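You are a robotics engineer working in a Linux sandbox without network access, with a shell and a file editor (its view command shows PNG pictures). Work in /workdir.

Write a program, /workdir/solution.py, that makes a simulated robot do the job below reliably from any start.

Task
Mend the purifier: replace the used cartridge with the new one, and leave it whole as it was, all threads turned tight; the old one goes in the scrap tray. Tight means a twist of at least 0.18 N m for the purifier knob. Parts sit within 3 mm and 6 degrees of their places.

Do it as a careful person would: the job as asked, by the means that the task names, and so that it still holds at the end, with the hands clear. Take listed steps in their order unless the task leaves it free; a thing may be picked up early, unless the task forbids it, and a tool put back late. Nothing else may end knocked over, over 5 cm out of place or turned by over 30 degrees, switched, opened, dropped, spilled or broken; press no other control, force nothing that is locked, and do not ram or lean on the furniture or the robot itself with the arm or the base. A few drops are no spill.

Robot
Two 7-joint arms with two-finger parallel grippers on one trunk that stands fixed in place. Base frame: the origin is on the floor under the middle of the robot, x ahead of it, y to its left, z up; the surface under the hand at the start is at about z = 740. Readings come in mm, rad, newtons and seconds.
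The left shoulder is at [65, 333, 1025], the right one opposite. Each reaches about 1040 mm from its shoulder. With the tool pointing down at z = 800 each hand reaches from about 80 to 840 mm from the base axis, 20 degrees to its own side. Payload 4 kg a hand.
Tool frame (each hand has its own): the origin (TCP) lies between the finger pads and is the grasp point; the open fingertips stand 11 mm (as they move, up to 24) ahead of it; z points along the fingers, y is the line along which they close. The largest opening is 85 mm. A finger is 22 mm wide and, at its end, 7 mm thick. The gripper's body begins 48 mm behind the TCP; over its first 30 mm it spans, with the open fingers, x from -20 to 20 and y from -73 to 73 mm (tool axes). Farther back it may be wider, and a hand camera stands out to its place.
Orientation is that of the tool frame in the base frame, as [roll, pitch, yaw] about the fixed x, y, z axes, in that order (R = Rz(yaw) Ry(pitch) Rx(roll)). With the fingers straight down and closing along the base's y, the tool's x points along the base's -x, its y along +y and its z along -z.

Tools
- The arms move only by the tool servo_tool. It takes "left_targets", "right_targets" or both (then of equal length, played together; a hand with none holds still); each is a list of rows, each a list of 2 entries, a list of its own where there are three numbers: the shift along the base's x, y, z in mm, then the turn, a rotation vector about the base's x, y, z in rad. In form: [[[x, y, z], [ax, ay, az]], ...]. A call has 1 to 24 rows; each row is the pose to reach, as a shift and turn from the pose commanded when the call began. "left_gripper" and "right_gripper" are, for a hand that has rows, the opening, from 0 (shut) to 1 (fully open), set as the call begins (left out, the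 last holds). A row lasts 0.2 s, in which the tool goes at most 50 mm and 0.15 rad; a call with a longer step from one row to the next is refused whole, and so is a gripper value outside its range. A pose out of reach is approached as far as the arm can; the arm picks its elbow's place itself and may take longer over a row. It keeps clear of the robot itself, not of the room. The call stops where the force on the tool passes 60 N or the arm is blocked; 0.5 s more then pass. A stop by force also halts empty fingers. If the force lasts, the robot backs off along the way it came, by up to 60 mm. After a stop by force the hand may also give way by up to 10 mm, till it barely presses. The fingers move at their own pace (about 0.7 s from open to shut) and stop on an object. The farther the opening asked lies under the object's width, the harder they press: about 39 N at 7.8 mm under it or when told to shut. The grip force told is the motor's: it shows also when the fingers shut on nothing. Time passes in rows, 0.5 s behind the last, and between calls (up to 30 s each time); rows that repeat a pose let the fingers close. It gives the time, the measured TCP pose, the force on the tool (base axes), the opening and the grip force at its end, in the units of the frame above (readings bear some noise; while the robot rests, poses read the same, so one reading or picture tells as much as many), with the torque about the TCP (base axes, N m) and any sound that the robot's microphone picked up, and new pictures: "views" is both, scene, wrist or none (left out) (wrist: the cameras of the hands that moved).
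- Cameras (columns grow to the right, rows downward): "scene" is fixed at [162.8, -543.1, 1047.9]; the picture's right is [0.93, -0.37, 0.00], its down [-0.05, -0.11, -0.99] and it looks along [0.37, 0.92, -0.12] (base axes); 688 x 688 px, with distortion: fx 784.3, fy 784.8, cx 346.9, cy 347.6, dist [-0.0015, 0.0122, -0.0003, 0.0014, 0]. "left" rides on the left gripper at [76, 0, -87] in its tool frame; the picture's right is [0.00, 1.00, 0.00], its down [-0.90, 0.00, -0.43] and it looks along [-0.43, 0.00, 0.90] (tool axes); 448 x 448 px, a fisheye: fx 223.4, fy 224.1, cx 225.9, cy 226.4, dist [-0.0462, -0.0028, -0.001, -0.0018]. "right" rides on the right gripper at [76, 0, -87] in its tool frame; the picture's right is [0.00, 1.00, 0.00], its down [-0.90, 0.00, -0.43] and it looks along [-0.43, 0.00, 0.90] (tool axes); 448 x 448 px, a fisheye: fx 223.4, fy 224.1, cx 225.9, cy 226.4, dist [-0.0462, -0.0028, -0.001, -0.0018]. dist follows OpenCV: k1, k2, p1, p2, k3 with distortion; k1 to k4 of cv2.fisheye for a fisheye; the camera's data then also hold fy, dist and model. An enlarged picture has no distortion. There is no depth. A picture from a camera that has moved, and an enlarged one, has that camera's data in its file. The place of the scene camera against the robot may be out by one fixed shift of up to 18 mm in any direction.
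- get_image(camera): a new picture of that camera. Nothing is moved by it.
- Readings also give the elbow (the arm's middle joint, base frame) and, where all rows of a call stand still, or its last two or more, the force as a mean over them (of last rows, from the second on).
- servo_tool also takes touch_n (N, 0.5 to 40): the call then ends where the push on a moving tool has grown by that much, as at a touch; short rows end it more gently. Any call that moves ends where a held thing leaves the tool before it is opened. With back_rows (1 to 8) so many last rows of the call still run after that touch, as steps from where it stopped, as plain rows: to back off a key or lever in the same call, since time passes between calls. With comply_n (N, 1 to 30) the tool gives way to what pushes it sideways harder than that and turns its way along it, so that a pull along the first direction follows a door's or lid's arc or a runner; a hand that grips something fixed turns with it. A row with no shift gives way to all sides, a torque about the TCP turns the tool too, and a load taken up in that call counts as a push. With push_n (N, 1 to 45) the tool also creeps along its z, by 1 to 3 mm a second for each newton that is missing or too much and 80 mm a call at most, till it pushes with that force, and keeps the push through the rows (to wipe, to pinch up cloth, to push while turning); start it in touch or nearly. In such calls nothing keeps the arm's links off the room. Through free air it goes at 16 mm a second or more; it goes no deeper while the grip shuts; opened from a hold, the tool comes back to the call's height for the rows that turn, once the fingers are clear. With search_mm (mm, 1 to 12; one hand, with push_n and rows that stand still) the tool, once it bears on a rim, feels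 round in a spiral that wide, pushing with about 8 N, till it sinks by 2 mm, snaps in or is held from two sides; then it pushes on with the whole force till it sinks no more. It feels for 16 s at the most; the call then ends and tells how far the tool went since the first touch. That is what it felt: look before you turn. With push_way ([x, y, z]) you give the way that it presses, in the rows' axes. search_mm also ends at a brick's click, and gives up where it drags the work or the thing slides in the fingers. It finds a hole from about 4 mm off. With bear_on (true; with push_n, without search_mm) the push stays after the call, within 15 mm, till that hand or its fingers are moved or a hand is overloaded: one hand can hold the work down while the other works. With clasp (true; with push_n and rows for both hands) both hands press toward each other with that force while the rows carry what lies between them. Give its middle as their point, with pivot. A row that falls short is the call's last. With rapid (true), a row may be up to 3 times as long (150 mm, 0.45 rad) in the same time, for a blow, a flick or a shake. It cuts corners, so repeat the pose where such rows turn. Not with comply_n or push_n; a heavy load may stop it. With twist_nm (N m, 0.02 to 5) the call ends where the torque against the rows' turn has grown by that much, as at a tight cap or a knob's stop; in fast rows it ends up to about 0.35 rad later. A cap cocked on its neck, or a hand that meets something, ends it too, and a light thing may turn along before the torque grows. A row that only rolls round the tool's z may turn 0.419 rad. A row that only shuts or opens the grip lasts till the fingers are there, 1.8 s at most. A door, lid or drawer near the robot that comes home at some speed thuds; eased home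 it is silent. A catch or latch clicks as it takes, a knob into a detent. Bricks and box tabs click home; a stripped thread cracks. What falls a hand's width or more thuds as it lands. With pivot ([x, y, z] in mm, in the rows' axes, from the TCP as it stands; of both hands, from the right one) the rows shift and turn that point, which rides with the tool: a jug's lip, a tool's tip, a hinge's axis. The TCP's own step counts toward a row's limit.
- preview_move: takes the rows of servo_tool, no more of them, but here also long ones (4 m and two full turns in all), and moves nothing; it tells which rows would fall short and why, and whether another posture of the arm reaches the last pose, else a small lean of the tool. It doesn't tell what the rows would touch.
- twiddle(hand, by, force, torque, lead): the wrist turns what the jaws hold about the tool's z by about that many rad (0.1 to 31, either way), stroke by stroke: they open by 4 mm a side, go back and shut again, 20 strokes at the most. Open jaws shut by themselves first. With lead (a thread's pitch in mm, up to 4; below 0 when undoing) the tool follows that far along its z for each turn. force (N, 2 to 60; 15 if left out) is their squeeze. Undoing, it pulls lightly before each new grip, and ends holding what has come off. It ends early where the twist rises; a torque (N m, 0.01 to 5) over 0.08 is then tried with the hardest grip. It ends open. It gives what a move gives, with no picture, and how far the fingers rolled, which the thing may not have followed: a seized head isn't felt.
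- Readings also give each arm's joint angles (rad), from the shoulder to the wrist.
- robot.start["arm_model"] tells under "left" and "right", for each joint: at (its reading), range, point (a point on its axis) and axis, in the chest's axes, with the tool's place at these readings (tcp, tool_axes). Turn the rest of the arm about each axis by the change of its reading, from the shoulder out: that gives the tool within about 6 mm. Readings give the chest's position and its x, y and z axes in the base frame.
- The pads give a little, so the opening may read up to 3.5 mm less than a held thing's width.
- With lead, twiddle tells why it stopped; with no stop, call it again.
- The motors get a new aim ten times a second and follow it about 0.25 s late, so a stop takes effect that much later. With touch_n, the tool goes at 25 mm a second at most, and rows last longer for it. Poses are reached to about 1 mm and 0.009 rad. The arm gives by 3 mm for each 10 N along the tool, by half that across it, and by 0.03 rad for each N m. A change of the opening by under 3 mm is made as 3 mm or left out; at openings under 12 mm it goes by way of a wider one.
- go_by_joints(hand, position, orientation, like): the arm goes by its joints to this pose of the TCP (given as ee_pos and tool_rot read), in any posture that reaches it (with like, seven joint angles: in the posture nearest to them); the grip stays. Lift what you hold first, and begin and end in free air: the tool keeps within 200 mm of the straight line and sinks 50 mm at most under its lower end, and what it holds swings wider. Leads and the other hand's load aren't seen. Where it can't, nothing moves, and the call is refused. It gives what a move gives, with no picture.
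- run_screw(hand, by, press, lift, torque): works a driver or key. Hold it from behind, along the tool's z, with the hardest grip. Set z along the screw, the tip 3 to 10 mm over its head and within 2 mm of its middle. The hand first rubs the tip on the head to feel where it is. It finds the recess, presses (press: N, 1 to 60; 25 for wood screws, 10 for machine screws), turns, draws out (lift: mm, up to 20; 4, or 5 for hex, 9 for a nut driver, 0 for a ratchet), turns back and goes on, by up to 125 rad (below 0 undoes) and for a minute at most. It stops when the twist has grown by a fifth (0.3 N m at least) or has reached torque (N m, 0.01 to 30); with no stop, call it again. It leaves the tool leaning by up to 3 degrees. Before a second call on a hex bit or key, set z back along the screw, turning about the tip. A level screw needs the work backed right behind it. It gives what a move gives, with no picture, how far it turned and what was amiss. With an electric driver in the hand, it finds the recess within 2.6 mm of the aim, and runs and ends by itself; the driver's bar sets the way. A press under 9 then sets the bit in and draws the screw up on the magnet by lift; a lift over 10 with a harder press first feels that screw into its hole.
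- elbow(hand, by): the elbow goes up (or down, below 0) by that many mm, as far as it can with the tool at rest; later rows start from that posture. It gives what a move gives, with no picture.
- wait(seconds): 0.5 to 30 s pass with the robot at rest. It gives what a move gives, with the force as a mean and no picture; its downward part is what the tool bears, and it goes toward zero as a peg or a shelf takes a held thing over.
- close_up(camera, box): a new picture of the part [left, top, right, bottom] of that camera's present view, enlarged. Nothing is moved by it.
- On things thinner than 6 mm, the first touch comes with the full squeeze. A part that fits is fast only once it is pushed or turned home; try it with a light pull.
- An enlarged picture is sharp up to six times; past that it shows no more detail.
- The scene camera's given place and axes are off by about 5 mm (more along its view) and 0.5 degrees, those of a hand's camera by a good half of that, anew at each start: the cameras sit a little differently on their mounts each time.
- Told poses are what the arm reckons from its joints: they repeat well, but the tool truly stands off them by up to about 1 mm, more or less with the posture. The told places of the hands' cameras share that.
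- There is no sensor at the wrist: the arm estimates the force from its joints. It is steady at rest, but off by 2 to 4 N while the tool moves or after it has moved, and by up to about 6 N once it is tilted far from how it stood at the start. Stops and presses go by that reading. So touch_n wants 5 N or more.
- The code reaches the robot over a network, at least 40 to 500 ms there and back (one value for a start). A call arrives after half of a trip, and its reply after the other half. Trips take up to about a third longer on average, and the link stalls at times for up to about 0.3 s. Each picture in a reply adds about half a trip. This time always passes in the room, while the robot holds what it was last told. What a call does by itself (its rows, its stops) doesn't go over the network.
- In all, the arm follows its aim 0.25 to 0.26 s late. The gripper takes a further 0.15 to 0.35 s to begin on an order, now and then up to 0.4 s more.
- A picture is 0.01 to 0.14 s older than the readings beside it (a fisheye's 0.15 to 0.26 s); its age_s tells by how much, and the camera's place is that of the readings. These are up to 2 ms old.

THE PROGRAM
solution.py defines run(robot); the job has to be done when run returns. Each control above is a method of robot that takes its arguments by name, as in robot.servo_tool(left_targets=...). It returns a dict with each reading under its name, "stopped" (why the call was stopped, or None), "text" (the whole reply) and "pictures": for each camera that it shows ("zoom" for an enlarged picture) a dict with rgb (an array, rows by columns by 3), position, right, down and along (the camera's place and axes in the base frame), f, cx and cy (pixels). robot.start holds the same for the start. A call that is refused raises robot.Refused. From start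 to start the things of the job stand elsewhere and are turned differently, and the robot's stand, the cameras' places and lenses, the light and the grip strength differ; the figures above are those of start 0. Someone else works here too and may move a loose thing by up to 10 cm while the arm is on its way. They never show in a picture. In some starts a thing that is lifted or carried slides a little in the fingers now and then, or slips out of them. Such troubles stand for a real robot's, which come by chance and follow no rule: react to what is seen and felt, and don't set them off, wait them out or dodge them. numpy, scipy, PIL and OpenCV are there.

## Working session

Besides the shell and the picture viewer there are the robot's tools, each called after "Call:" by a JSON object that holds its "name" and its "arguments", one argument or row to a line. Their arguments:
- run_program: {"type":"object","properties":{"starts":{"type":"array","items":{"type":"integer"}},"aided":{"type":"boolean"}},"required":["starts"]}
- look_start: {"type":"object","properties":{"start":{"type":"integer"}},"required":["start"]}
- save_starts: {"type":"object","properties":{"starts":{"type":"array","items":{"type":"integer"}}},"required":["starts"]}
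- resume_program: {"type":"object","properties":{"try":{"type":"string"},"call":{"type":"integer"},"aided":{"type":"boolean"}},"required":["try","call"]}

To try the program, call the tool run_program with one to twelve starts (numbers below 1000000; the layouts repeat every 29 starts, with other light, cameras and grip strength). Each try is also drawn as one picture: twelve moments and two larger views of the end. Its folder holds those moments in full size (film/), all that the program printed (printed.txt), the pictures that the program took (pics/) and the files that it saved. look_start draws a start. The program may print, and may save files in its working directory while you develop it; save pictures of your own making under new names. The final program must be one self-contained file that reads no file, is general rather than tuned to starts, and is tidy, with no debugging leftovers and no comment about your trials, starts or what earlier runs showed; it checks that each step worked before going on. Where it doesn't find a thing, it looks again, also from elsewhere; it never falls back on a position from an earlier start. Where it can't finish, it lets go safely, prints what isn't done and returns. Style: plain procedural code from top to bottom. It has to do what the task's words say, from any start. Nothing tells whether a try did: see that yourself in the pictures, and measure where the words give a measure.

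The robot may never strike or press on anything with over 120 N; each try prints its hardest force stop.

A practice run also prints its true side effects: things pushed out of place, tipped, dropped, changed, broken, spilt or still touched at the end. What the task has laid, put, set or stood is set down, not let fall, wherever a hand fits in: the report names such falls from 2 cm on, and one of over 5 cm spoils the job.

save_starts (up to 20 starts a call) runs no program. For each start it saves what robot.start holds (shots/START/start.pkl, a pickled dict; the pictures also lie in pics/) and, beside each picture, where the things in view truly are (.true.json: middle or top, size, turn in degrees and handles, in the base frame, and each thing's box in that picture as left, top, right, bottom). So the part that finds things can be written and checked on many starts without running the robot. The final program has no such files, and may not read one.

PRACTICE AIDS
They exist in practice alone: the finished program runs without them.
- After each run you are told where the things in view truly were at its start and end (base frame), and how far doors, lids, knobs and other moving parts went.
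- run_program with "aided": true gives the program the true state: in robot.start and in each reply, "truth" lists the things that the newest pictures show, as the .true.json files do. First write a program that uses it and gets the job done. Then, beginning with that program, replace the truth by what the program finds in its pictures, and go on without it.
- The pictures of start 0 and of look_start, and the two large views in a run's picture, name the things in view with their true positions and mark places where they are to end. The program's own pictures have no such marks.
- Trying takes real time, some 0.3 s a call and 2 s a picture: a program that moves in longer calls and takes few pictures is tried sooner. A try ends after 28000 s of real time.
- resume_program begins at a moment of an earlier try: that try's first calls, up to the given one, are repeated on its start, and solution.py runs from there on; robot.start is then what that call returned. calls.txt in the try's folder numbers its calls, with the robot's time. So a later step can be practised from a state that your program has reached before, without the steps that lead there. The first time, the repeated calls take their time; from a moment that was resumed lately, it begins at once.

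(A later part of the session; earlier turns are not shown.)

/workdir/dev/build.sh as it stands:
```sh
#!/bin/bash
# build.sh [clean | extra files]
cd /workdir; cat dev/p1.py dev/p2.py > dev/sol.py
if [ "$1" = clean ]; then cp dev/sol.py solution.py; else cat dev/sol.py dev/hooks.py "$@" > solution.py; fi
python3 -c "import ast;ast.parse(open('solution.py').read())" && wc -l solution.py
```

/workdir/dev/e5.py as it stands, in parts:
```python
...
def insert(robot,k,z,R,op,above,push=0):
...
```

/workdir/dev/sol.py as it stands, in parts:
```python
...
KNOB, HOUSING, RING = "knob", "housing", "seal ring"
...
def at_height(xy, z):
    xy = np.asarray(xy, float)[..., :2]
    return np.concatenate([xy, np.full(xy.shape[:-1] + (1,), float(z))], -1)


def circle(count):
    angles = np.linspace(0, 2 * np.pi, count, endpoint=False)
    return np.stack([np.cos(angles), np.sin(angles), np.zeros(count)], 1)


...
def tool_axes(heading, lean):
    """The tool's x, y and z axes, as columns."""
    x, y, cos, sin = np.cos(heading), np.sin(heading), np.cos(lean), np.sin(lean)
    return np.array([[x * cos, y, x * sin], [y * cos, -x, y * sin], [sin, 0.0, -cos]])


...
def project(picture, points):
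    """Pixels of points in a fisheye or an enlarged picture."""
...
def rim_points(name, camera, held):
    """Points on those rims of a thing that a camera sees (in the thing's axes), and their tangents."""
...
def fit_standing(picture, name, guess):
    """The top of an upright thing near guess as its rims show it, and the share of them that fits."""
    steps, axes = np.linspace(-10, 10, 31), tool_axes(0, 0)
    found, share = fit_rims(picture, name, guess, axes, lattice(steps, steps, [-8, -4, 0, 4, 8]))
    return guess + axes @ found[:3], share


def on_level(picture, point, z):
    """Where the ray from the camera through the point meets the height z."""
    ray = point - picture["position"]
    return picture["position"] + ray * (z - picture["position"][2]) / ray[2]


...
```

Call:
{"name": "run_program", "arguments": {
  "starts": [203,204,205,206,207,208,209,210,211,212,213,214],
  "aided": false
}}

```text
start 203: the program ran to its end; ended at 781 s after 255 calls; force stops 0; side effects: none; picture: runs/045_start203/film.png
truly, at the start (base frame, mm): purifier foot middle [564.0, 137.0, 808.0], turned -122.0 degrees; new cartridge middle [634.0, 221.0, 780.0], turned -121.0 degrees; purifier housing middle [555.0, 152.0, 813.0], turned -122.0 degrees; purifier knob middle [555.0, 152.0, 876.0], turned -122.0 degrees; scrap tray top [451.0, 372.0, 744.0], turned -92.0 degrees; scrap tray middle [451.0, 372.0, 755.0], turned -92.0 degrees; water basin middle [497.0, -65.0, 760.0], turned -90.0 degrees; water pump middle [447.0, -195.0, 766.0], turned -90.0 degrees; leaflet middle [824.0, 260.0, 873.0], turned -100.0 degrees; battery cover middle [542.0, -195.0, 755.0], turned -90.0 degrees
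truly, at the end (base frame, mm): purifier foot middle [564.0, 137.0, 808.0], turned -123.0 degrees; purifier housing middle [555.0, 152.0, 813.0], turned -122.0 degrees; purifier knob middle [555.0, 152.0, 876.0], turned -80.0 degrees; used cartridge middle [451.0, 373.0, 784.0], turned -97.0 degrees; scrap tray top [451.0, 372.0, 744.0], turned -92.0 degrees; scrap tray middle [451.0, 372.0, 755.0], turned -92.0 degrees; water pump middle [447.0, -195.0, 766.0], turned -90.0 degrees; battery cover middle [542.0, -195.0, 755.0], turned -90.0 degrees; battery middle [607.0, -230.0, 765.0], turned -90.0 degrees; battery middle [607.0, -160.0, 765.0], turned -90.0 degrees
Done: the new cartridge is in, the knob is tight and the used cartridge is in the tray.

start 204: the program ran to its end; ended at 870 s after 259 calls; force stops 0; side effects: none; picture: runs/045_start204/film.png
truly, at the start (base frame, mm): purifier foot middle [433.0, 46.0, 808.0], turned -78.0 degrees; new cartridge middle [564.0, 280.0, 780.0], turned -88.0 degrees; purifier housing middle [416.0, 50.0, 813.0], turned -78.0 degrees; purifier knob middle [416.0, 50.0, 876.0], turned -78.0 degrees; scrap tray top [517.0, 376.0, 744.0], turned 31.0 degrees; scrap tray middle [517.0, 376.0, 755.0], turned 31.0 degrees; leaflet middle [715.0, 193.0, 873.0], turned -89.0 degrees; water basin middle [397.0, -115.0, 760.0], turned -90.0 degrees; water pump middle [347.0, -245.0, 766.0], turned -90.0 degrees; battery cover middle [442.0, -245.0, 755.0], turned -90.0 degrees; battery middle [507.0, -210.0, 765.0], turned -90.0 degrees; noodle strainer middle [569.0, -115.0, 761.0], turned -90.0 degrees; battery middle [507.0, -280.0, 765.0], turned -90.0 degrees
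truly, at the end (base frame, mm): purifier foot middle [433.0, 46.0, 808.0], turned -78.0 degrees; purifier housing middle [416.0, 50.0, 813.0], turned -78.0 degrees; purifier knob middle [416.0, 50.0, 876.0], turned 12.0 degrees; used cartridge middle [519.0, 378.0, 784.0], turned -28.0 degrees; scrap tray top [517.0, 376.0, 744.0], turned 31.0 degrees; scrap tray middle [517.0, 376.0, 755.0], turned 31.0 degrees; leaflet middle [715.0, 193.0, 873.0], turned -89.0 degrees; battery cover middle [442.0, -245.0, 755.0], turned -90.0 degrees; water pump middle [347.0, -245.0, 766.0], turned -90.0 degrees; battery middle [507.0, -280.0, 765.0], turned -90.0 degrees; battery middle [507.0, -210.0, 765.0], turned -90.0 degrees; water basin middle [397.0, -115.0, 760.0], turned -90.0 degrees; pump spout middle [578.0, -286.0, 753.0], turned 80.0 degrees; dipping cup middle [582.0, -218.0, 762.0], turned -90.0 degrees
Done: the new cartridge is in, the knob is tight and the used cartridge is in the tray.

start 205: the program ran to its end; ended at 767 s after 255 calls; force stops 0; side effects: none; picture: runs/045_start205/film.png
truly, at the start (base frame, mm): purifier foot middle [449.0, 67.0, 808.0], turned -139.0 degrees; new cartridge middle [599.0, 251.0, 780.0], turned -100.0 degrees; purifier housing middle [446.0, 84.0, 813.0], turned -139.0 degrees; purifier knob middle [445.0, 84.0, 876.0], turned -139.0 degrees; scrap tray top [440.0, 375.0, 744.0], turned -18.0 degrees; water basin middle [397.0, -115.0, 760.0], turned -90.0 degrees; scrap tray middle [440.0, 375.0, 755.0], turned -18.0 degrees; battery middle [507.0, -210.0, 765.0], turned -90.0 degrees; water pump middle [347.0, -245.0, 766.0], turned -90.0 degrees; battery cover middle [442.0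, -245.0, 755.0], turned -90.0 degrees; noodle strainer middle [569.0, -115.0, 761.0], turned -90.0 degrees; battery middle [507.0, -280.0, 765.0], turned -90.0 degrees
truly, at the end (base frame, mm): purifier foot middle [450.0, 68.0, 808.0], turned -139.0 degrees; purifier housing middle [445.0, 84.0, 813.0], turned -134.0 degrees; purifier knob middle [446.0, 85.0, 876.0], turned -99.0 degrees; used cartridge middle [440.0, 375.0, 784.0], turned -99.0 degrees; scrap tray top [440.0, 375.0, 744.0], turned -18.0 degrees; scrap tray middle [440.0, 375.0, 755.0], turned -18.0 degrees; battery cover middle [442.0, -245.0, 755.0], turned -90.0 degrees; water pump middle [347.0, -245.0, 766.0], turned -90.0 degrees; battery middle [507.0, -280.0, 765.0], turned -90.0 degrees; battery middle [507.0, -210.0, 765.0], turned -90.0 degrees; water basin middle [397.0, -115.0, 760.0], turned -90.0 degrees; pump spout middle [578.0, -287.0, 753.0], turned 80.0 degrees; dipping cup middle [582.0, -218.0, 762.0], turned -90.0 degrees
Done: the new cartridge is in, the knob is tight and the used cartridge is in the tray.

start 206: the program ran to its end; ended at 837 s after 254 calls; force stops 0; side effects: none; picture: runs/045_start206/film.png
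truly, at the start (base frame, mm): purifier foot middle [492.0, 92.0, 808.0], turned -122.0 degrees; new cartridge middle [555.0, 211.0, 780.0], turned -108.0 degrees; purifier housing middle [483.0, 107.0, 813.0], turned -122.0 degrees; purifier knob middle [483.0, 107.0, 876.0], turned -122.0 degrees; scrap tray top [464.0, 377.0, 744.0], turned -71.0 degrees; scrap tray middle [464.0, 377.0, 755.0], turned -71.0 degrees; water basin middle [497.0, -115.0, 760.0], turned -90.0 degrees; water pump middle [447.0, -245.0, 766.0], turned -90.0 degrees; battery cover middle [542.0, -245.0, 755.0], turned -90.0 degrees; battery middle [607.0, -210.0, 765.0], turned -90.0 degrees
truly, at the end (base frame, mm): purifier foot middle [492.0, 92.0, 808.0], turned -122.0 degrees; purifier housing middle [483.0, 108.0, 813.0], turned -123.0 degrees; purifier knob middle [483.0, 107.0, 876.0], turned 117.0 degrees; used cartridge middle [465.0, 379.0, 784.0], turned -88.0 degrees; scrap tray top [465.0, 377.0, 744.0], turned -71.0 degrees; scrap tray middle [465.0, 377.0, 755.0], turned -71.0 degrees; water pump middle [447.0, -245.0, 766.0], turned -90.0 degrees; battery cover middle [542.0, -245.0, 755.0], turned -90.0 degrees; battery middle [607.0, -280.0, 765.0], turned -90.0 degrees; water basin middle [497.0, -115.0, 760.0], turned -90.0 degrees; battery middle [607.0, -210.0, 765.0], turned -90.0 degrees
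Done: the new cartridge is in, the knob is tight and the used cartridge is in the tray.

start 207: the program ran to its end; ended at 789 s after 253 calls; force stops 0; side effects: none; picture: runs/045_start207/film.png
truly, at the start (base frame, mm): purifier foot middle [695.0, 92.0, 808.0], turned -95.0 degrees; new cartridge middle [696.0, 339.0, 780.0], turned -86.0 degrees; purifier housing middle [680.0, 101.0, 813.0], turned -95.0 degrees; purifier knob middle [680.0, 101.0, 876.0], turned -95.0 degrees; scrap tray top [545.0, 388.0, 744.0], turned -12.0 degrees; water pump middle [497.0, -195.0, 766.0], turned -90.0 degrees; water basin middle [547.0, -65.0, 760.0], turned -90.0 degrees; scrap tray middle [545.0, 388.0, 755.0], turned -12.0 degrees; battery cover middle [592.0, -195.0, 755.0], turned -90.0 degrees; battery middle [657.0, -160.0, 765.0], turned -90.0 degrees; battery middle [657.0, -230.0, 765.0], turned -90.0 degrees; noodle strainer middle [719.0, -65.0, 761.0], turned -90.0 degrees; dipping cup middle [732.0, -168.0, 762.0], turned -90.0 degrees; pump spout middle [728.0, -237.0, 753.0], turned 80.0 degrees
truly, at the end (base frame, mm): purifier foot middle [695.0, 92.0, 808.0], turned -95.0 degrees; purifier housing middle [680.0, 102.0, 813.0], turned -26.0 degrees; purifier knob middle [680.0, 101.0, 876.0], turned -54.0 degrees; used cartridge middle [546.0, 390.0, 784.0], turned -85.0 degrees; scrap tray top [546.0, 388.0, 744.0], turned -12.0 degrees; scrap tray middle [546.0, 388.0, 755.0], turned -12.0 degrees; water pump middle [497.0, -195.0, 766.0], turned -90.0 degrees; battery cover middle [592.0, -195.0, 755.0], turned -90.0 degrees
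Done: the new cartridge is in, the knob is tight and the used cartridge is in the tray.

start 208: the program ran to its end; ended at 787 s after 255 calls; force stops 0; side effects: none; picture: runs/045_start208/film.png
truly, at the start (base frame, mm): purifier foot middle [507.0, 62.0, 808.0], turned -115.0 degrees; new cartridge middle [627.0, 209.0, 780.0], turned -83.0 degrees; purifier housing middle [496.0, 76.0, 813.0], turned -115.0 degrees; purifier knob middle [496.0, 76.0, 876.0], turned -115.0 degrees; scrap tray top [457.0, 274.0, 744.0], turned -51.0 degrees; scrap tray middle [457.0, 274.0, 755.0], turned -51.0 degrees; water basin middle [547.0, -115.0, 760.0], turned -90.0 degrees; water pump middle [497.0, -245.0, 766.0], turned -90.0 degrees; leaflet middle [803.0, 255.0, 873.0], turned -89.0 degrees
truly, at the end (base frame, mm): purifier foot middle [507.0, 63.0, 808.0], turned -115.0 degrees; purifier housing middle [497.0, 77.0, 813.0], turned -138.0 degrees; purifier knob middle [496.0, 77.0, 876.0], turned -65.0 degrees; used cartridge middle [458.0, 276.0, 784.0], turned -87.0 degrees; scrap tray top [457.0, 274.0, 744.0], turned -51.0 degrees; scrap tray middle [457.0, 274.0, 755.0], turned -51.0 degrees; water pump middle [497.0, -245.0, 766.0], turned -90.0 degrees; battery cover middle [592.0, -245.0, 755.0], turned -90.0 degrees; leaflet middle [803.0, 255.0, 873.0], turned -89.0 degrees; water basin middle [547.0, -115.0, 760.0], turned -90.0 degrees
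Done: the new cartridge is in, the knob is tight and the used cartridge is in the tray.

start 209: the program ran to its end; ended at 728 s after 251 calls; force stops 0; side effects: none; picture: runs/045_start209/film.png
truly, at the start (base frame, mm): purifier foot middle [484.0, 31.0, 808.0], turned -95.0 degrees; new cartridge middle [527.0, 290.0, 780.0], turned -90.0 degrees; purifier housing middle [469.0, 40.0, 813.0], turned -95.0 degrees; purifier knob middle [469.0, 40.0, 876.0], turned -95.0 degrees; scrap tray top [384.0, 284.0, 744.0], turned 129.0 degrees; leaflet middle [738.0, 233.0, 873.0], turned -95.0 degrees; water basin middle [397.0, -115.0, 760.0], turned -90.0 degrees; battery middle [507.0, -210.0, 765.0], turned -90.0 degrees; scrap tray middle [384.0, 284.0, 755.0], turned 129.0 degrees; noodle strainer middle [569.0, -115.0, 761.0], turned -90.0 degrees; battery cover middle [442.0, -245.0, 755.0], turned -90.0 degrees; battery middle [507.0, -280.0, 765.0], turned -90.0 degrees; dipping cup middle [582.0, -218.0, 762.0], turned -90.0 degrees; water pump middle [347.0, -245.0, 766.0], turned -90.0 degrees; pump spout middle [578.0, -287.0, 753.0], turned 80.0 degrees
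truly, at the end (base frame, mm): purifier foot middle [484.0, 31.0, 808.0], turned -95.0 degrees; purifier housing middle [469.0, 41.0, 813.0], turned -83.0 degrees; purifier knob middle [469.0, 40.0, 876.0], turned 146.0 degrees; used cartridge middle [385.0, 284.0, 784.0], turned -84.0 degrees; scrap tray top [384.0, 284.0, 744.0], turned 129.0 degrees; scrap tray middle [384.0, 284.0, 755.0], turned 129.0 degrees; battery cover middle [442.0, -245.0, 755.0], turned -90.0 degrees; water pump middle [347.0, -245.0, 766.0], turned -90.0 degrees; battery middle [507.0, -280.0, 765.0], turned -90.0 degrees; battery middle [507.0, -210.0, 765.0], turned -90.0 degrees; water basin middle [397.0, -115.0, 760.0], turned -90.0 degrees; pump spout middle [578.0, -287.0, 753.0], turned 80.0 degrees; dipping cup middle [582.0, -218.0, 762.0], turned -90.0 degrees; leaflet middle [738.0, 233.0, 873.0], turned -95.0 degrees
Done: the new cartridge is in, the knob is tight and the used cartridge is in the tray.

start 210: the program ran to its end; ended at 437 s after 156 calls; force stops 0; side effects: none; picture: runs/045_start210/film.png
truly, at the start (base frame, mm): purifier foot middle [572.0, 161.0, 808.0], turned -45.0 degrees; new cartridge middle [718.0, 382.0, 780.0], turned -95.0 degrees; purifier housing middle [555.0, 156.0, 813.0], turned -45.0 degrees; purifier knob middle [555.0, 156.0, 876.0], turned -45.0 degrees; scrap tray top [694.0, 488.0, 744.0], turned 148.0 degrees; water pump middle [497.0, -145.0, 766.0], turned -90.0 degrees; water basin middle [547.0, -15.0, 760.0], turned -90.0 degrees; scrap tray middle [694.0, 488.0, 755.0], turned 148.0 degrees; battery cover middle [592.0, -145.0, 755.0], turned -90.0 degrees
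truly, at the end (base frame, mm): purifier foot middle [572.0, 161.0, 808.0], turned -45.0 degrees; new cartridge middle [718.0, 382.0, 780.0], turned -95.0 degrees; purifier housing middle [556.0, 156.0, 813.0], turned -45.0 degrees; purifier knob middle [697.0, 187.0, 752.0], turned -137.0 degrees; scrap tray top [694.0, 488.0, 744.0], turned 148.0 degrees; leaflet middle [906.0, 288.0, 873.0], turned -90.0 degrees; scrap tray middle [694.0, 488.0, 755.0], turned 148.0 degrees; water pump middle [497.0, -145.0, 766.0], turned -90.0 degrees; noodle strainer middle [719.0, -15.0, 761.0], turned -90.0 degrees; battery cover middle [592.0, -145.0, 755.0], turned -90.0 degrees
Setback: the housing doesn't show where it was
Setback: the housing is out of reach
Setback: the housing is out of reach
Setback: the housing is out of reach
Setback: the housing is out of reach
Setback: the housing lies out of reach
Stopped, as the housing lies out of reach. Not done: housing to the table, seal ring to the table, used cartridge to the scrap tray, new cartridge to the foot, seal ring to the foot, housing to the foot, knob to the foot

start 211: the program ran to its end; ended at 583 s after 245 calls; force stops 0; side effects: none; picture: runs/045_start211/film.png
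truly, at the start (base frame, mm): purifier foot middle [626.0, 101.0, 808.0], turned -123.0 degrees; new cartridge middle [699.0, 241.0, 780.0], turned -119.0 degrees; purifier housing middle [618.0, 116.0, 813.0], turned -123.0 degrees; purifier knob middle [618.0, 116.0, 876.0], turned -123.0 degrees; scrap tray top [573.0, 346.0, 744.0], turned 143.0 degrees; scrap tray middle [573.0, 346.0, 755.0], turned 143.0 degrees; water basin middle [597.0, -115.0, 760.0], turned -90.0 degrees; water pump middle [547.0, -245.0, 766.0], turned -90.0 degrees; battery cover middle [642.0, -245.0, 755.0], turned -90.0 degrees
truly, at the end (base frame, mm): purifier foot middle [626.0, 101.0, 808.0], turned -123.0 degrees; new cartridge middle [846.0, 335.0, 762.0], turned 13.0 degrees; seal ring middle [475.0, 211.0, 748.0], turned -107.0 degrees; purifier housing middle [516.0, 13.0, 791.0], turned -137.0 degrees; purifier knob middle [475.0, 114.0, 752.0], turned -74.0 degrees; used cartridge middle [572.0, 348.0, 784.0], turned -100.0 degrees; scrap tray top [569.0, 349.0, 744.0], turned 146.0 degrees; leaflet middle [969.0, 244.0, 873.0], turned -88.0 degrees; scrap tray middle [569.0, 349.0, 755.0], turned 146.0 degrees; water pump middle [547.0, -245.0, 766.0], turned -90.0 degrees; battery cover middle [642.0, -245.0, 755.0], turned -90.0 degrees
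Setback: the new cartridge slipped out of the fingers
Setback: the new cartridge lies out of reach
Setback: the new cartridge lies out of reach
Setback: the new cartridge lies out of reach
Setback: the new cartridge doesn't show anywhere
Setback: the new cartridge lies out of reach
Stopped, as the new cartridge lies out of reach. Not done: new cartridge to the foot, seal ring to the foot, housing to the foot, knob to the foot, used cartridge to the scrap tray

start 212: the program ran to its end; ended at 794 s after 253 calls; force stops 0; side effects: none; picture: runs/045_start212/film.png
truly, at the start (base frame, mm): purifier foot middle [470.0, 113.0, 808.0], turned -108.0 degrees; new cartridge middle [617.0, 217.0, 780.0], turned -111.0 degrees; purifier housing middle [458.0, 125.0, 813.0], turned -108.0 degrees; purifier knob middle [458.0, 125.0, 876.0], turned -108.0 degrees; scrap tray top [430.0, 354.0, 744.0], turned -64.0 degrees; water basin middle [447.0, -65.0, 760.0], turned -90.0 degrees; scrap tray middle [430.0, 354.0, 755.0], turned -64.0 degrees; water pump middle [397.0, -195.0, 766.0], turned -90.0 degrees; battery cover middle [492.0, -195.0, 755.0], turned -90.0 degrees; battery middle [557.0, -160.0, 765.0], turned -90.0 degrees; noodle strainer middle [619.0, -65.0, 761.0], turned -90.0 degrees
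truly, at the end (base frame, mm): purifier foot middle [470.0, 112.0, 808.0], turned -108.0 degrees; purifier housing middle [458.0, 124.0, 813.0], turned -108.0 degrees; purifier knob middle [458.0, 125.0, 876.0], turned 27.0 degrees; used cartridge middle [430.0, 355.0, 784.0], turned -77.0 degrees; scrap tray top [430.0, 354.0, 744.0], turned -64.0 degrees; scrap tray middle [430.0, 354.0, 755.0], turned -64.0 degrees; water pump middle [397.0, -195.0, 766.0], turned -90.0 degrees; battery cover middle [492.0, -195.0, 755.0], turned -90.0 degrees; battery middle [557.0, -230.0, 765.0], turned -90.0 degrees; battery middle [557.0, -160.0, 765.0], turned -90.0 degrees; leaflet middle [761.0, 215.0, 873.0], turned -91.0 degrees; water basin middle [447.0, -65.0, 760.0], turned -90.0 degrees; pump spout middle [628.0, -236.0, 753.0], turned 80.0 degrees
Done: the new cartridge is in, the knob is tight and the used cartridge is in the tray.

start 213: the program ran to its end; ended at 800 s after 256 calls; force stops 0; side effects: none; picture: runs/045_start213/film.png
truly, at the start (base frame, mm): purifier foot middle [602.0, 101.0, 808.0], turned -123.0 degrees; new cartridge middle [730.0, 190.0, 780.0], turned -108.0 degrees; purifier housing middle [593.0, 116.0, 813.0], turned -123.0 degrees; purifier knob middle [593.0, 116.0, 876.0], turned -123.0 degrees; scrap tray top [592.0, 371.0, 744.0], turned -82.0 degrees; water basin middle [547.0, -115.0, 760.0], turned -90.0 degrees; water pump middle [497.0, -245.0, 766.0], turned -90.0 degrees; scrap tray middle [592.0, 371.0, 755.0], turned -82.0 degrees; battery cover middle [592.0, -245.0, 755.0], turned -90.0 degrees; battery middle [657.0, -210.0, 765.0], turned -90.0 degrees; noodle strainer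 middle [719.0, -115.0, 761.0], turned -90.0 degrees; battery middle [657.0, -280.0, 765.0], turned -90.0 degrees; dipping cup middle [732.0, -218.0, 762.0], turned -90.0 degrees
truly, at the end (base frame, mm): purifier foot middle [602.0, 101.0, 808.0], turned -123.0 degrees; purifier housing middle [593.0, 116.0, 813.0], turned -117.0 degrees; purifier knob middle [593.0, 116.0, 876.0], turned -85.0 degrees; used cartridge middle [593.0, 373.0, 784.0], turned -98.0 degrees; scrap tray top [592.0, 371.0, 744.0], turned -82.0 degrees; scrap tray middle [592.0, 371.0, 755.0], turned -82.0 degrees; water pump middle [497.0, -245.0, 766.0], turned -90.0 degrees; battery cover middle [592.0, -245.0, 755.0], turned -90.0 degrees; leaflet middle [913.0, 232.0, 873.0], turned -86.0 degrees; water basin middle [547.0, -115.0, 760.0], turned -90.0 degrees
Done: the new cartridge is in, the knob is tight and the used cartridge is in the tray.

start 214: the program ran to its end; ended at 795 s after 281 calls; force stops 0; side effects: none; picture: runs/045_start214/film.png
truly, at the start (base frame, mm): purifier foot middle [626.0, 182.0, 808.0], turned -89.0 degrees; new cartridge middle [617.0, 307.0, 780.0], turned -77.0 degrees; purifier housing middle [610.0, 190.0, 813.0], turned -89.0 degrees; purifier knob middle [610.0, 190.0, 876.0], turned -89.0 degrees; scrap tray top [587.0, 431.0, 744.0], turned -100.0 degrees; water pump middle [547.0, -145.0, 766.0], turned -90.0 degrees; water basin middle [597.0, -15.0, 760.0], turned -90.0 degrees; scrap tray middle [587.0, 431.0, 755.0], turned -100.0 degrees
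truly, at the end (base frame, mm): purifier foot middle [626.0, 182.0, 808.0], turned -89.0 degrees; purifier housing middle [610.0, 190.0, 813.0], turned -104.0 degrees; purifier knob middle [610.0, 190.0, 876.0], turned -8.0 degrees; used cartridge middle [588.0, 432.0, 784.0], turned -86.0 degrees; scrap tray top [588.0, 431.0, 744.0], turned -100.0 degrees; scrap tray middle [588.0, 431.0, 755.0], turned -100.0 degrees; leaflet middle [898.0, 284.0, 873.0], turned -77.0 degrees; water pump middle [547.0, -145.0, 766.0], turned -90.0 degrees
Setback: the knob slipped out of the fingers
Done: the new cartridge is in, the knob is tight and the used cartridge is in the tray.
```

```bash
cd /workdir; ls runs/045_start210; ls runs/045_start210/pics | wc -l; sed -n 55,160p runs/045_start210/calls.txt | cut -c1-150 | head -70
```

```text
calls.txt
film
film.png
pics
printed.txt
solution.py
150
55 298.4 s close_up
56 300.6 s servo_tool
57 301.1 s get_image
58 301.6 s close_up
59 303.4 s servo_tool
60 303.7 s get_image
61 304.2 s close_up
62 305.8 s servo_tool
63 306.2 s get_image
64 307.9 s servo_tool
65 309.1 s servo_tool
66 311.3 s servo_tool
67 311.7 s get_image
68 313.9 s servo_tool
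69 314.3 s get_image
70 316.7 s servo_tool
71 317.0 s get_image
72 319.0 s servo_tool
73 319.5 s get_image
74 322.2 s servo_tool
75 322.6 s get_image
76 323.1 s close_up
77 324.6 s servo_tool
78 325.1 s get_image
79 325.6 s close_up
80 327.2 s servo_tool
81 327.6 s get_image
82 328.1 s close_up
83 332.3 s servo_tool
84 333.5 s servo_tool
85 336.0 s servo_tool
86 336.4 s get_image
87 338.7 s servo_tool
88 339.1 s get_image
89 341.3 s servo_tool
90 341.7 s get_image
91 343.7 s servo_tool
92 344.0 s get_image
93 347.2 s servo_tool
94 347.6 s get_image
95 351.2 s servo_tool
96 352.5 s servo_tool
97 354.8 s servo_tool
98 355.2 s get_image
99 357.4 s servo_tool
100 357.7 s get_image
101 360.0 s servo_tool
102 360.3 s get_image
103 362.4 s servo_tool
104 362.8 s get_image
105 365.7 s servo_tool
106 366.0 s get_image
107 366.6 s close_up
108 368.2 s servo_tool
109 368.6 s get_image
110 369.1 s close_up
111 370.7 s servo_tool
112 371.0 s get_image
113 371.5 s close_up
114 375.9 s servo_tool
115 377.2 s servo_tool
116 379.5 s servo_tool
117 379.8 s get_image
118 382.0 s servo_tool
119 382.4 s get_image
120 384.6 s servo_tool
121 385.0 s get_image
122 387.1 s servo_tool
123 387.5 s get_image
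124 391.9 s servo_tool
```

View /workdir/runs/045_start210/film.png

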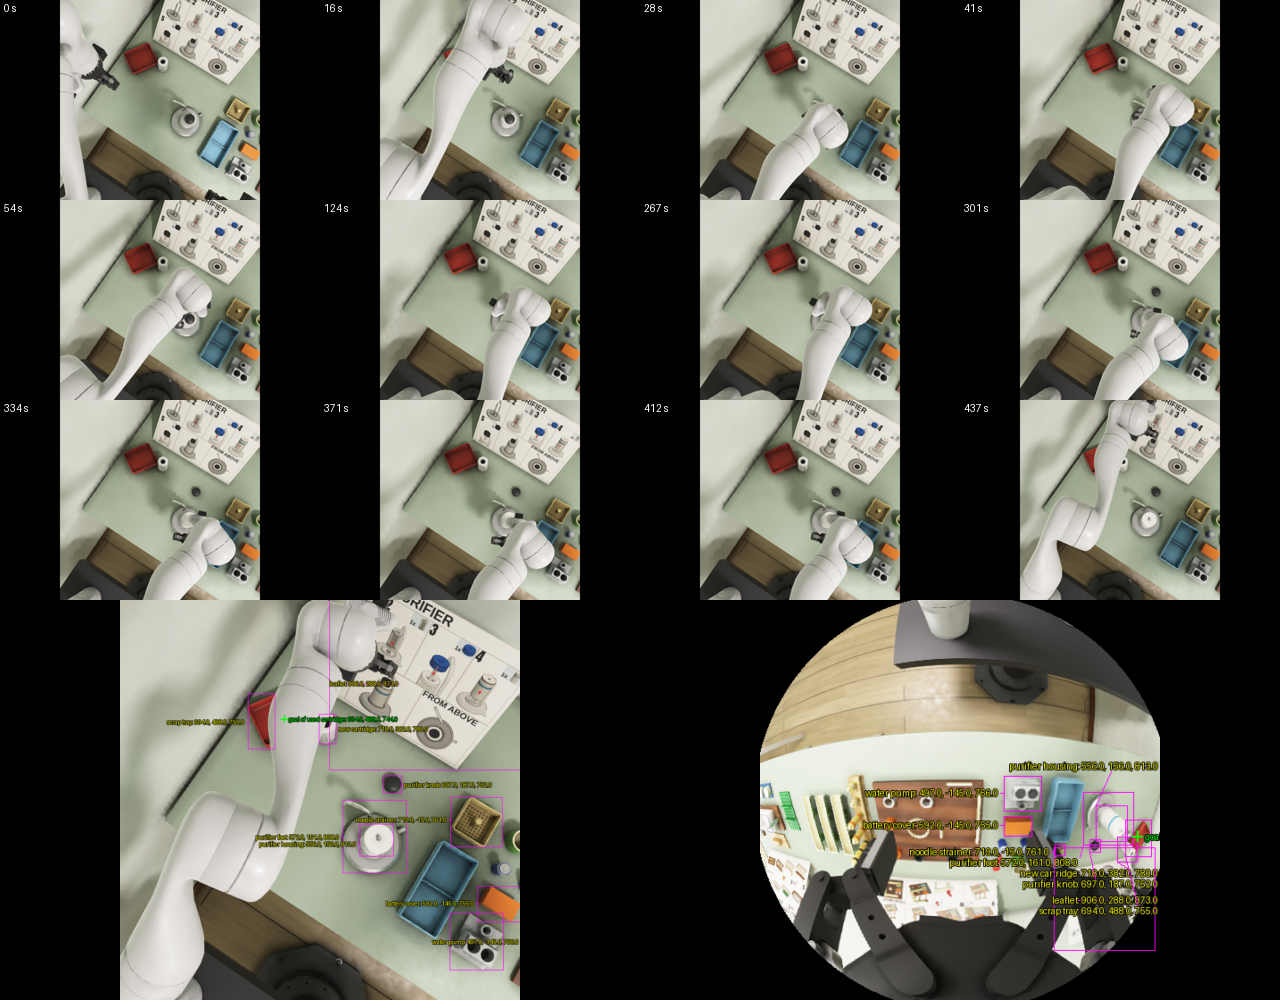

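```bash
cd /workdir; ls runs/045_start210/pics | tr '\n' ' ' | cut -c1-1500; cat runs/045_start210/pics/058_zoom.json 2>/dev/null | head -c 600
```

```text
000_left.json 000_left.png 000_right.json 000_right.png 000_scene.json 000_scene.png 006_left.json 006_left.png 009_left.json 009_left.png 011_left.json 011_left.png 014_left.json 014_left.png 016_left.json 016_left.png 017_zoom.json 017_zoom.png 020_zoom.json 020_zoom.png 022_zoom.json 022_zoom.png 025_zoom.json 025_zoom.png 027_zoom.json 027_zoom.png 030_zoom.json 030_zoom.png 032_zoom.json 032_zoom.png 035_zoom.json 035_zoom.png 039_left.json 039_left.png 040_zoom.json 040_zoom.png 044_zoom.json 044_zoom.png 055_left.json 055_left.png 057_zoom.json 057_zoom.png 067_left.json 067_left.png 068_zoom.json 068_zoom.png 071_left.json 071_left.png 072_zoom.json 072_zoom.png 074_left.json 074_left.png 075_zoom.json 075_zoom.png 077_left.json 077_left.png 081_left.json 081_left.png 083_left.json 083_left.png 086_left.json 086_left.png 088_left.json 088_left.png 090_left.json 090_left.png 091_zoom.json 091_zoom.png 093_left.json 093_left.png 094_zoom.json 094_zoom.png 096_left.json 096_left.png 097_zoom.json 097_zoom.png 102_left.json 102_left.png 104_left.json 104_left.png 106_left.json 106_left.png 108_left.json 108_left.png 110_left.json 110_left.png 115_left.json 115_left.png 117_left.json 117_left.png 119_left.json 119_left.png 121_left.json 121_left.png 123_left.json 123_left.png 124_zoom.json 124_zoom.png 126_left.json 126_left.png 127_zoom.json 127_zoom.png 130_left.json 130_left.png 131_zoom.json 131_zoom.png 135_left.json 135_left.png 137_left.json 137_left.png 139_left.js
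```

```bash
cd /workdir; python3 - <<'E'
from PIL import Image
d='runs/045_start210/pics/'
a=[Image.open(d+n+'.png').convert('RGB').resize((448,448)) for n in ('067_left','068_zoom','072_zoom','075_zoom','090_left','091_zoom','094_zoom','124_zoom')]
s=Image.new('RGB',(1792,896))
for i,p in enumerate(a): s.paste(p,(448*(i%4),448*(i//4)))
s.save('dev/a.png')
E
cat runs/045_start210/pics/068_zoom.json; cat runs/045_start210/pics/067_left.json
```

```text
{"position": [695.5, 187.3, 1011.0], "right": [-0.0303, -0.9995, -0.0016], "down": [-0.9027, 0.0267, 0.4295], "along": [-0.4293, 0.0145, -0.9031], "f": 990.4, "cx": 228.7, "cy": 732.3, "age_s": 0.221}{"position": [695.4, 187.3, 1011.2], "right": [-0.0303, -0.9995, -0.0015], "down": [-0.9028, 0.0267, 0.4294], "along": [-0.4292, 0.0143, -0.9032], "f": 223.4, "cx": 225.9, "cy": 226.4, "fy": 224.1, "dist": [-0.0462, -0.0028, -0.001, -0.0018], "model": "fisheye", "age_s": 0.219}
```

View /workdir/dev/a.png

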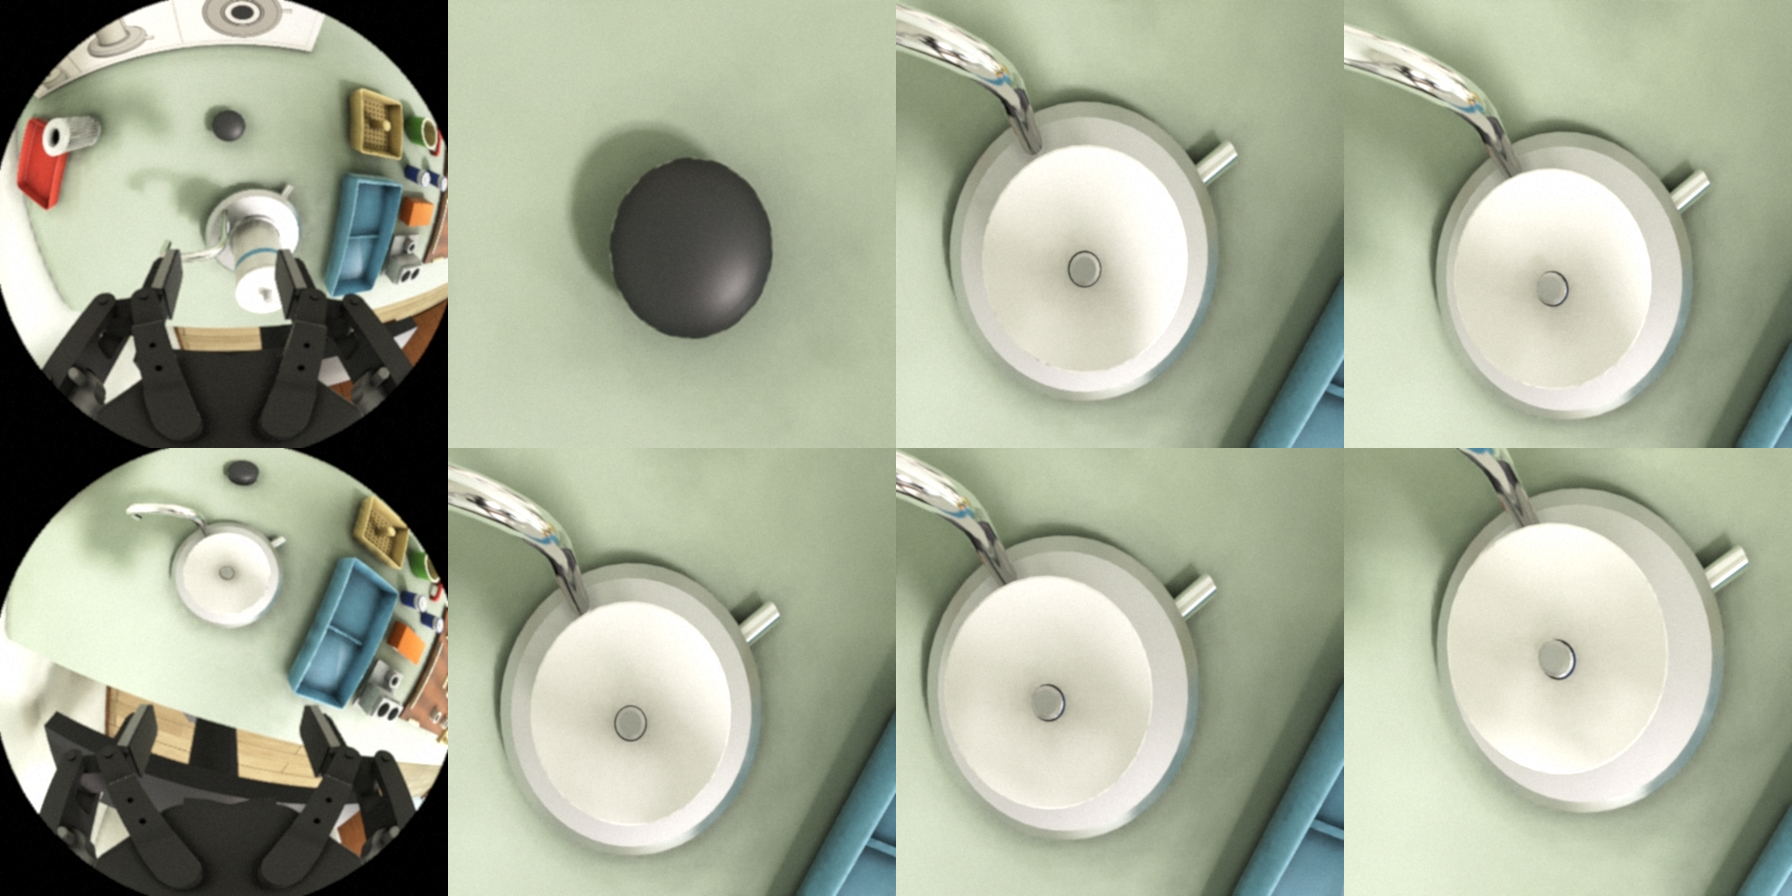

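```bash
cd /workdir; cat > dev/t33.py <<'E'
import sys,json; sys.path.insert(0,'dev')
from sol import *
import sol
from PIL import Image
np.set_printoptions(precision=2,suppress=True,linewidth=200)
d='runs/045_start210/pics/'
def load(n):
    p=json.load(open(d+n+'.json')); p={k:(np.array(v) if isinstance(v,list) else v) for k,v in p.items()}
    p['rgb']=np.array(Image.open(d+n+'.png').convert('RGB')); return p
ims=[]
for n in ('072','075','091','094','097','124','127','131'):
    p=load(n+'_zoom')
    guess=at_height(p['position'],864)
    # the middle of the box
    c=np.array(p['rgb'].shape[:2][::-1])/2
    ray=p['right']*(c[0]-p['cx'])/p['f']+p['down']*(c[1]-p['cy'])/p['f']+p['along']
    guess=on_level(p,p['position']+ray,864)
    top,share=fit_standing(p,HOUSING,guess)
    print(n,p['position'],guess,top,'%.2f'%share)
    pts,_=rim_points(HOUSING,tool_axes(0,0)@tool_axes(0,0).T@(p['position']-guess)*[1,-1,-1]@np.eye(3),False)
    im=p['rgb'].copy()
    for q in project(p,top+pts*[1,-1,-1]): cv2.circle(im,(int(q[0]),int(q[1])),1,(255,0,0),-1)
    ims.append(cv2.resize(im,(448,448)))
Image.fromarray(np.vstack([np.hstack(ims[:4]),np.hstack(ims[4:])])).save('dev/a.png')
E
python3 dev/t33.py
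```

```text
072 [ 555.9  156.  1011.6] [569.76 149.46 864.  ] [559.36 154.96 872.73] 0.28
075 [ 556.6  146.8 1011.6] [572.91 155.38 864.  ] [565.1  154.31 866.54] 0.19
091 [ 554.3  154.4 1011.7] [572.07 148.07 864.  ] [563.95 156.97 867.09] 0.17
094 [ 557.7  145.5 1011.9] [569.92 138.43 864.  ] [560.32 146.98 866.98] 0.16
097 [ 556.7  136.9 1011.6] [568.2  146.44 864.  ] [556.65 154.61 863.77] 0.59
124 [ 557.   139.9 1012.1] [555.19 150.51 864.  ] [556.67 154.29 860.62] 0.84
127 [ 545.2  142.9 1011.9] [554.9  146.44 864.  ] [556.55 154.34 860.47] 0.91
131 [ 544.3  141.3 1011.9] [561.88 146.55 864.  ] [556.51 154.43 860.7 ] 0.86
```

View /workdir/dev/a.png

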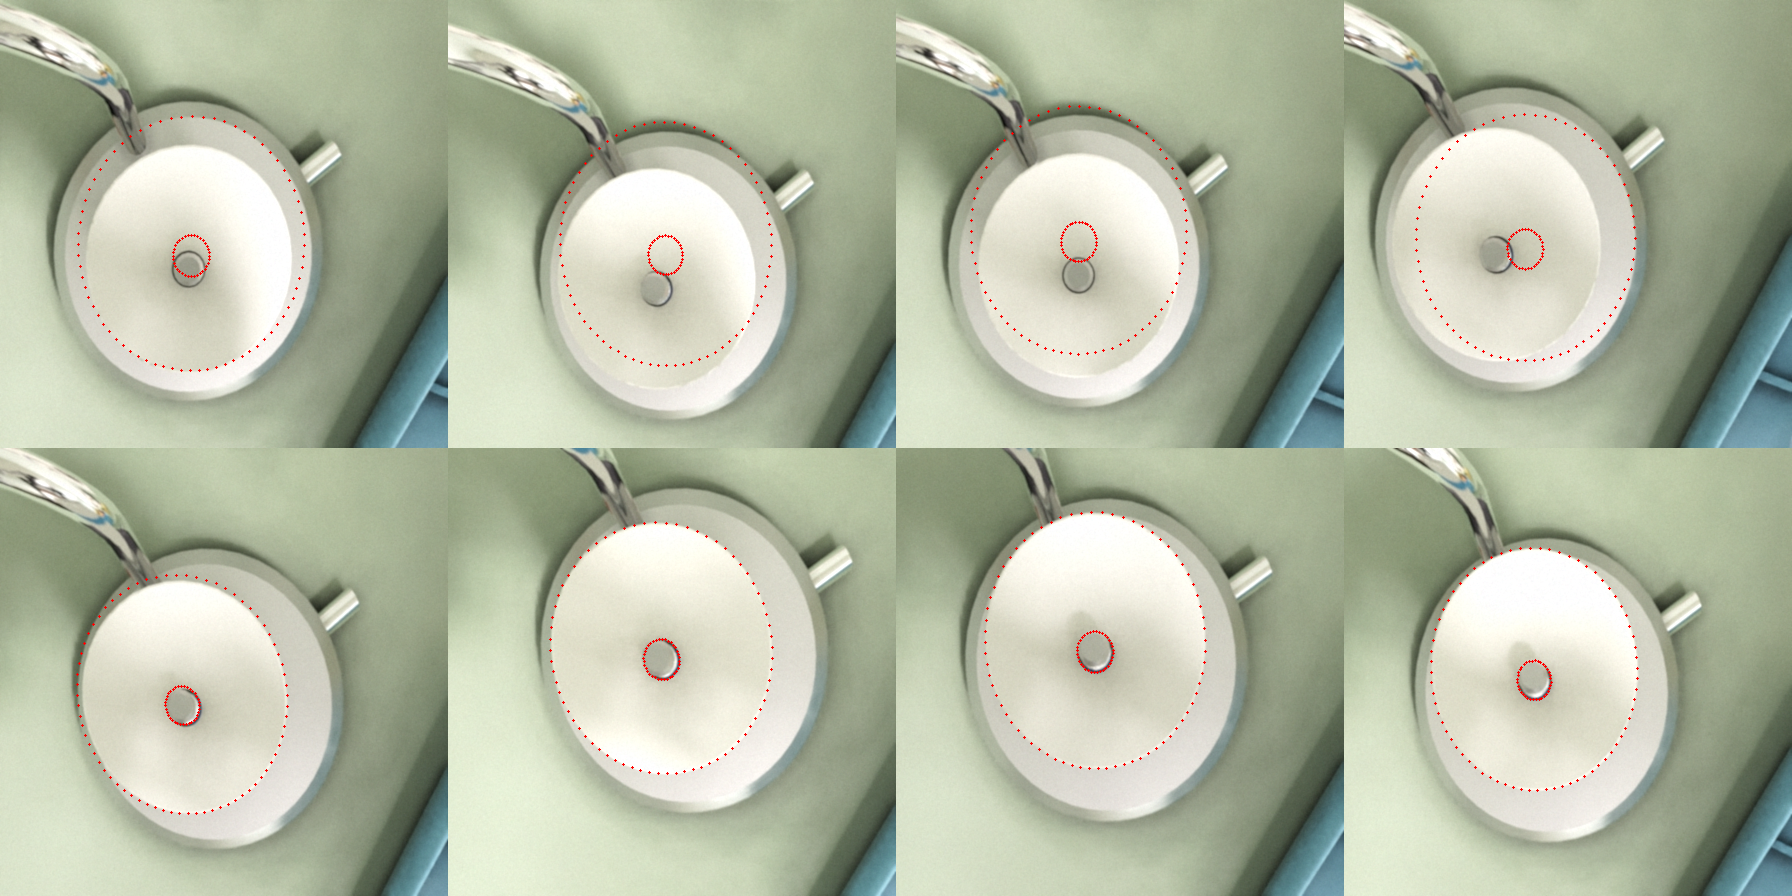

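```bash
cd /workdir; dev/build.sh
```

```text
1283 solution.py
```

Call:
{"name": "run_program", "arguments": {
  "starts": [210,211],
  "aided": true
}}

```text
start 210: the program ran to its end; ended at 419 s after 144 calls; force stops 0; side effects: none; picture: runs/046_start210/film.png
truly, at the start (base frame, mm): purifier foot middle [572.0, 161.0, 808.0], turned -45.0 degrees; new cartridge middle [718.0, 382.0, 780.0], turned -95.0 degrees; purifier housing middle [555.0, 156.0, 813.0], turned -45.0 degrees; purifier knob middle [555.0, 156.0, 876.0], turned -45.0 degrees; scrap tray top [694.0, 488.0, 744.0], turned 148.0 degrees; water pump middle [497.0, -145.0, 766.0], turned -90.0 degrees; water basin middle [547.0, -15.0, 760.0], turned -90.0 degrees; scrap tray middle [694.0, 488.0, 755.0], turned 148.0 degrees; battery cover middle [592.0, -145.0, 755.0], turned -90.0 degrees
truly, at the end (base frame, mm): purifier foot middle [572.0, 161.0, 808.0], turned -45.0 degrees; new cartridge middle [718.0, 382.0, 780.0], turned -95.0 degrees; seal ring middle [556.0, 156.0, 850.0], turned -45.0 degrees; purifier housing middle [556.0, 156.0, 813.0], turned -45.0 degrees; purifier knob middle [697.0, 186.0, 752.0], turned -137.0 degrees; scrap tray top [694.0, 488.0, 744.0], turned 148.0 degrees; water basin middle [547.0, -15.0, 760.0], turned -90.0 degrees; water pump middle [497.0, -145.0, 766.0], turned -90.0 degrees; noodle strainer middle [719.0, -15.0, 761.0], turned -90.0 degrees; battery middle [657.0, -110.0, 765.0], turned -90.0 degrees; battery cover middle [592.0, -145.0, 755.0], turned -90.0 degrees; battery middle [657.0, -180.0, 765.0], turned -90.0 degrees; dipping cup middle [732.0, -118.0, 762.0], turned -90.0 degrees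; pump spout middle [728.0, -186.0, 753.0], turned 80.0 degrees
Setback: the housing doesn't show where it was
Setback: the housing is out of reach
Setback: the housing is out of reach
Setback: the housing doesn't show where it was
Setback: the housing is out of reach
Setback: the housing is out of reach
Stopped, as the housing is out of reach. Not done: housing to the table, seal ring to the table, used cartridge to the scrap tray, new cartridge to the foot, seal ring to the foot, housing to the foot, knob to the foot

start 211: the program ran to its end; ended at 848 s after 284 calls; force stops 0; side effects: none; picture: runs/046_start211/film.png
truly, at the start (base frame, mm): purifier foot middle [626.0, 101.0, 808.0], turned -123.0 degrees; new cartridge middle [699.0, 241.0, 780.0], turned -119.0 degrees; purifier housing middle [618.0, 116.0, 813.0], turned -123.0 degrees; purifier knob middle [618.0, 116.0, 876.0], turned -123.0 degrees; scrap tray top [573.0, 346.0, 744.0], turned 143.0 degrees; scrap tray middle [573.0, 346.0, 755.0], turned 143.0 degrees; water basin middle [597.0, -115.0, 760.0], turned -90.0 degrees; water pump middle [547.0, -245.0, 766.0], turned -90.0 degrees; battery cover middle [642.0, -245.0, 755.0], turned -90.0 degrees
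truly, at the end (base frame, mm): purifier foot middle [626.0, 101.0, 808.0], turned -123.0 degrees; purifier housing middle [618.0, 117.0, 813.0], turned -123.0 degrees; purifier knob middle [618.0, 116.0, 876.0], turned -75.0 degrees; used cartridge middle [574.0, 347.0, 784.0], turned -101.0 degrees; scrap tray top [573.0, 346.0, 744.0], turned 143.0 degrees; scrap tray middle [573.0, 346.0, 755.0], turned 143.0 degrees; water pump middle [547.0, -245.0, 766.0], turned -90.0 degrees; battery cover middle [642.0, -245.0, 755.0], turned -90.0 degrees
Setback: the seal ring slipped out of the fingers
Done: the new cartridge is in, the knob is tight and the used cartridge is in the tray.
```

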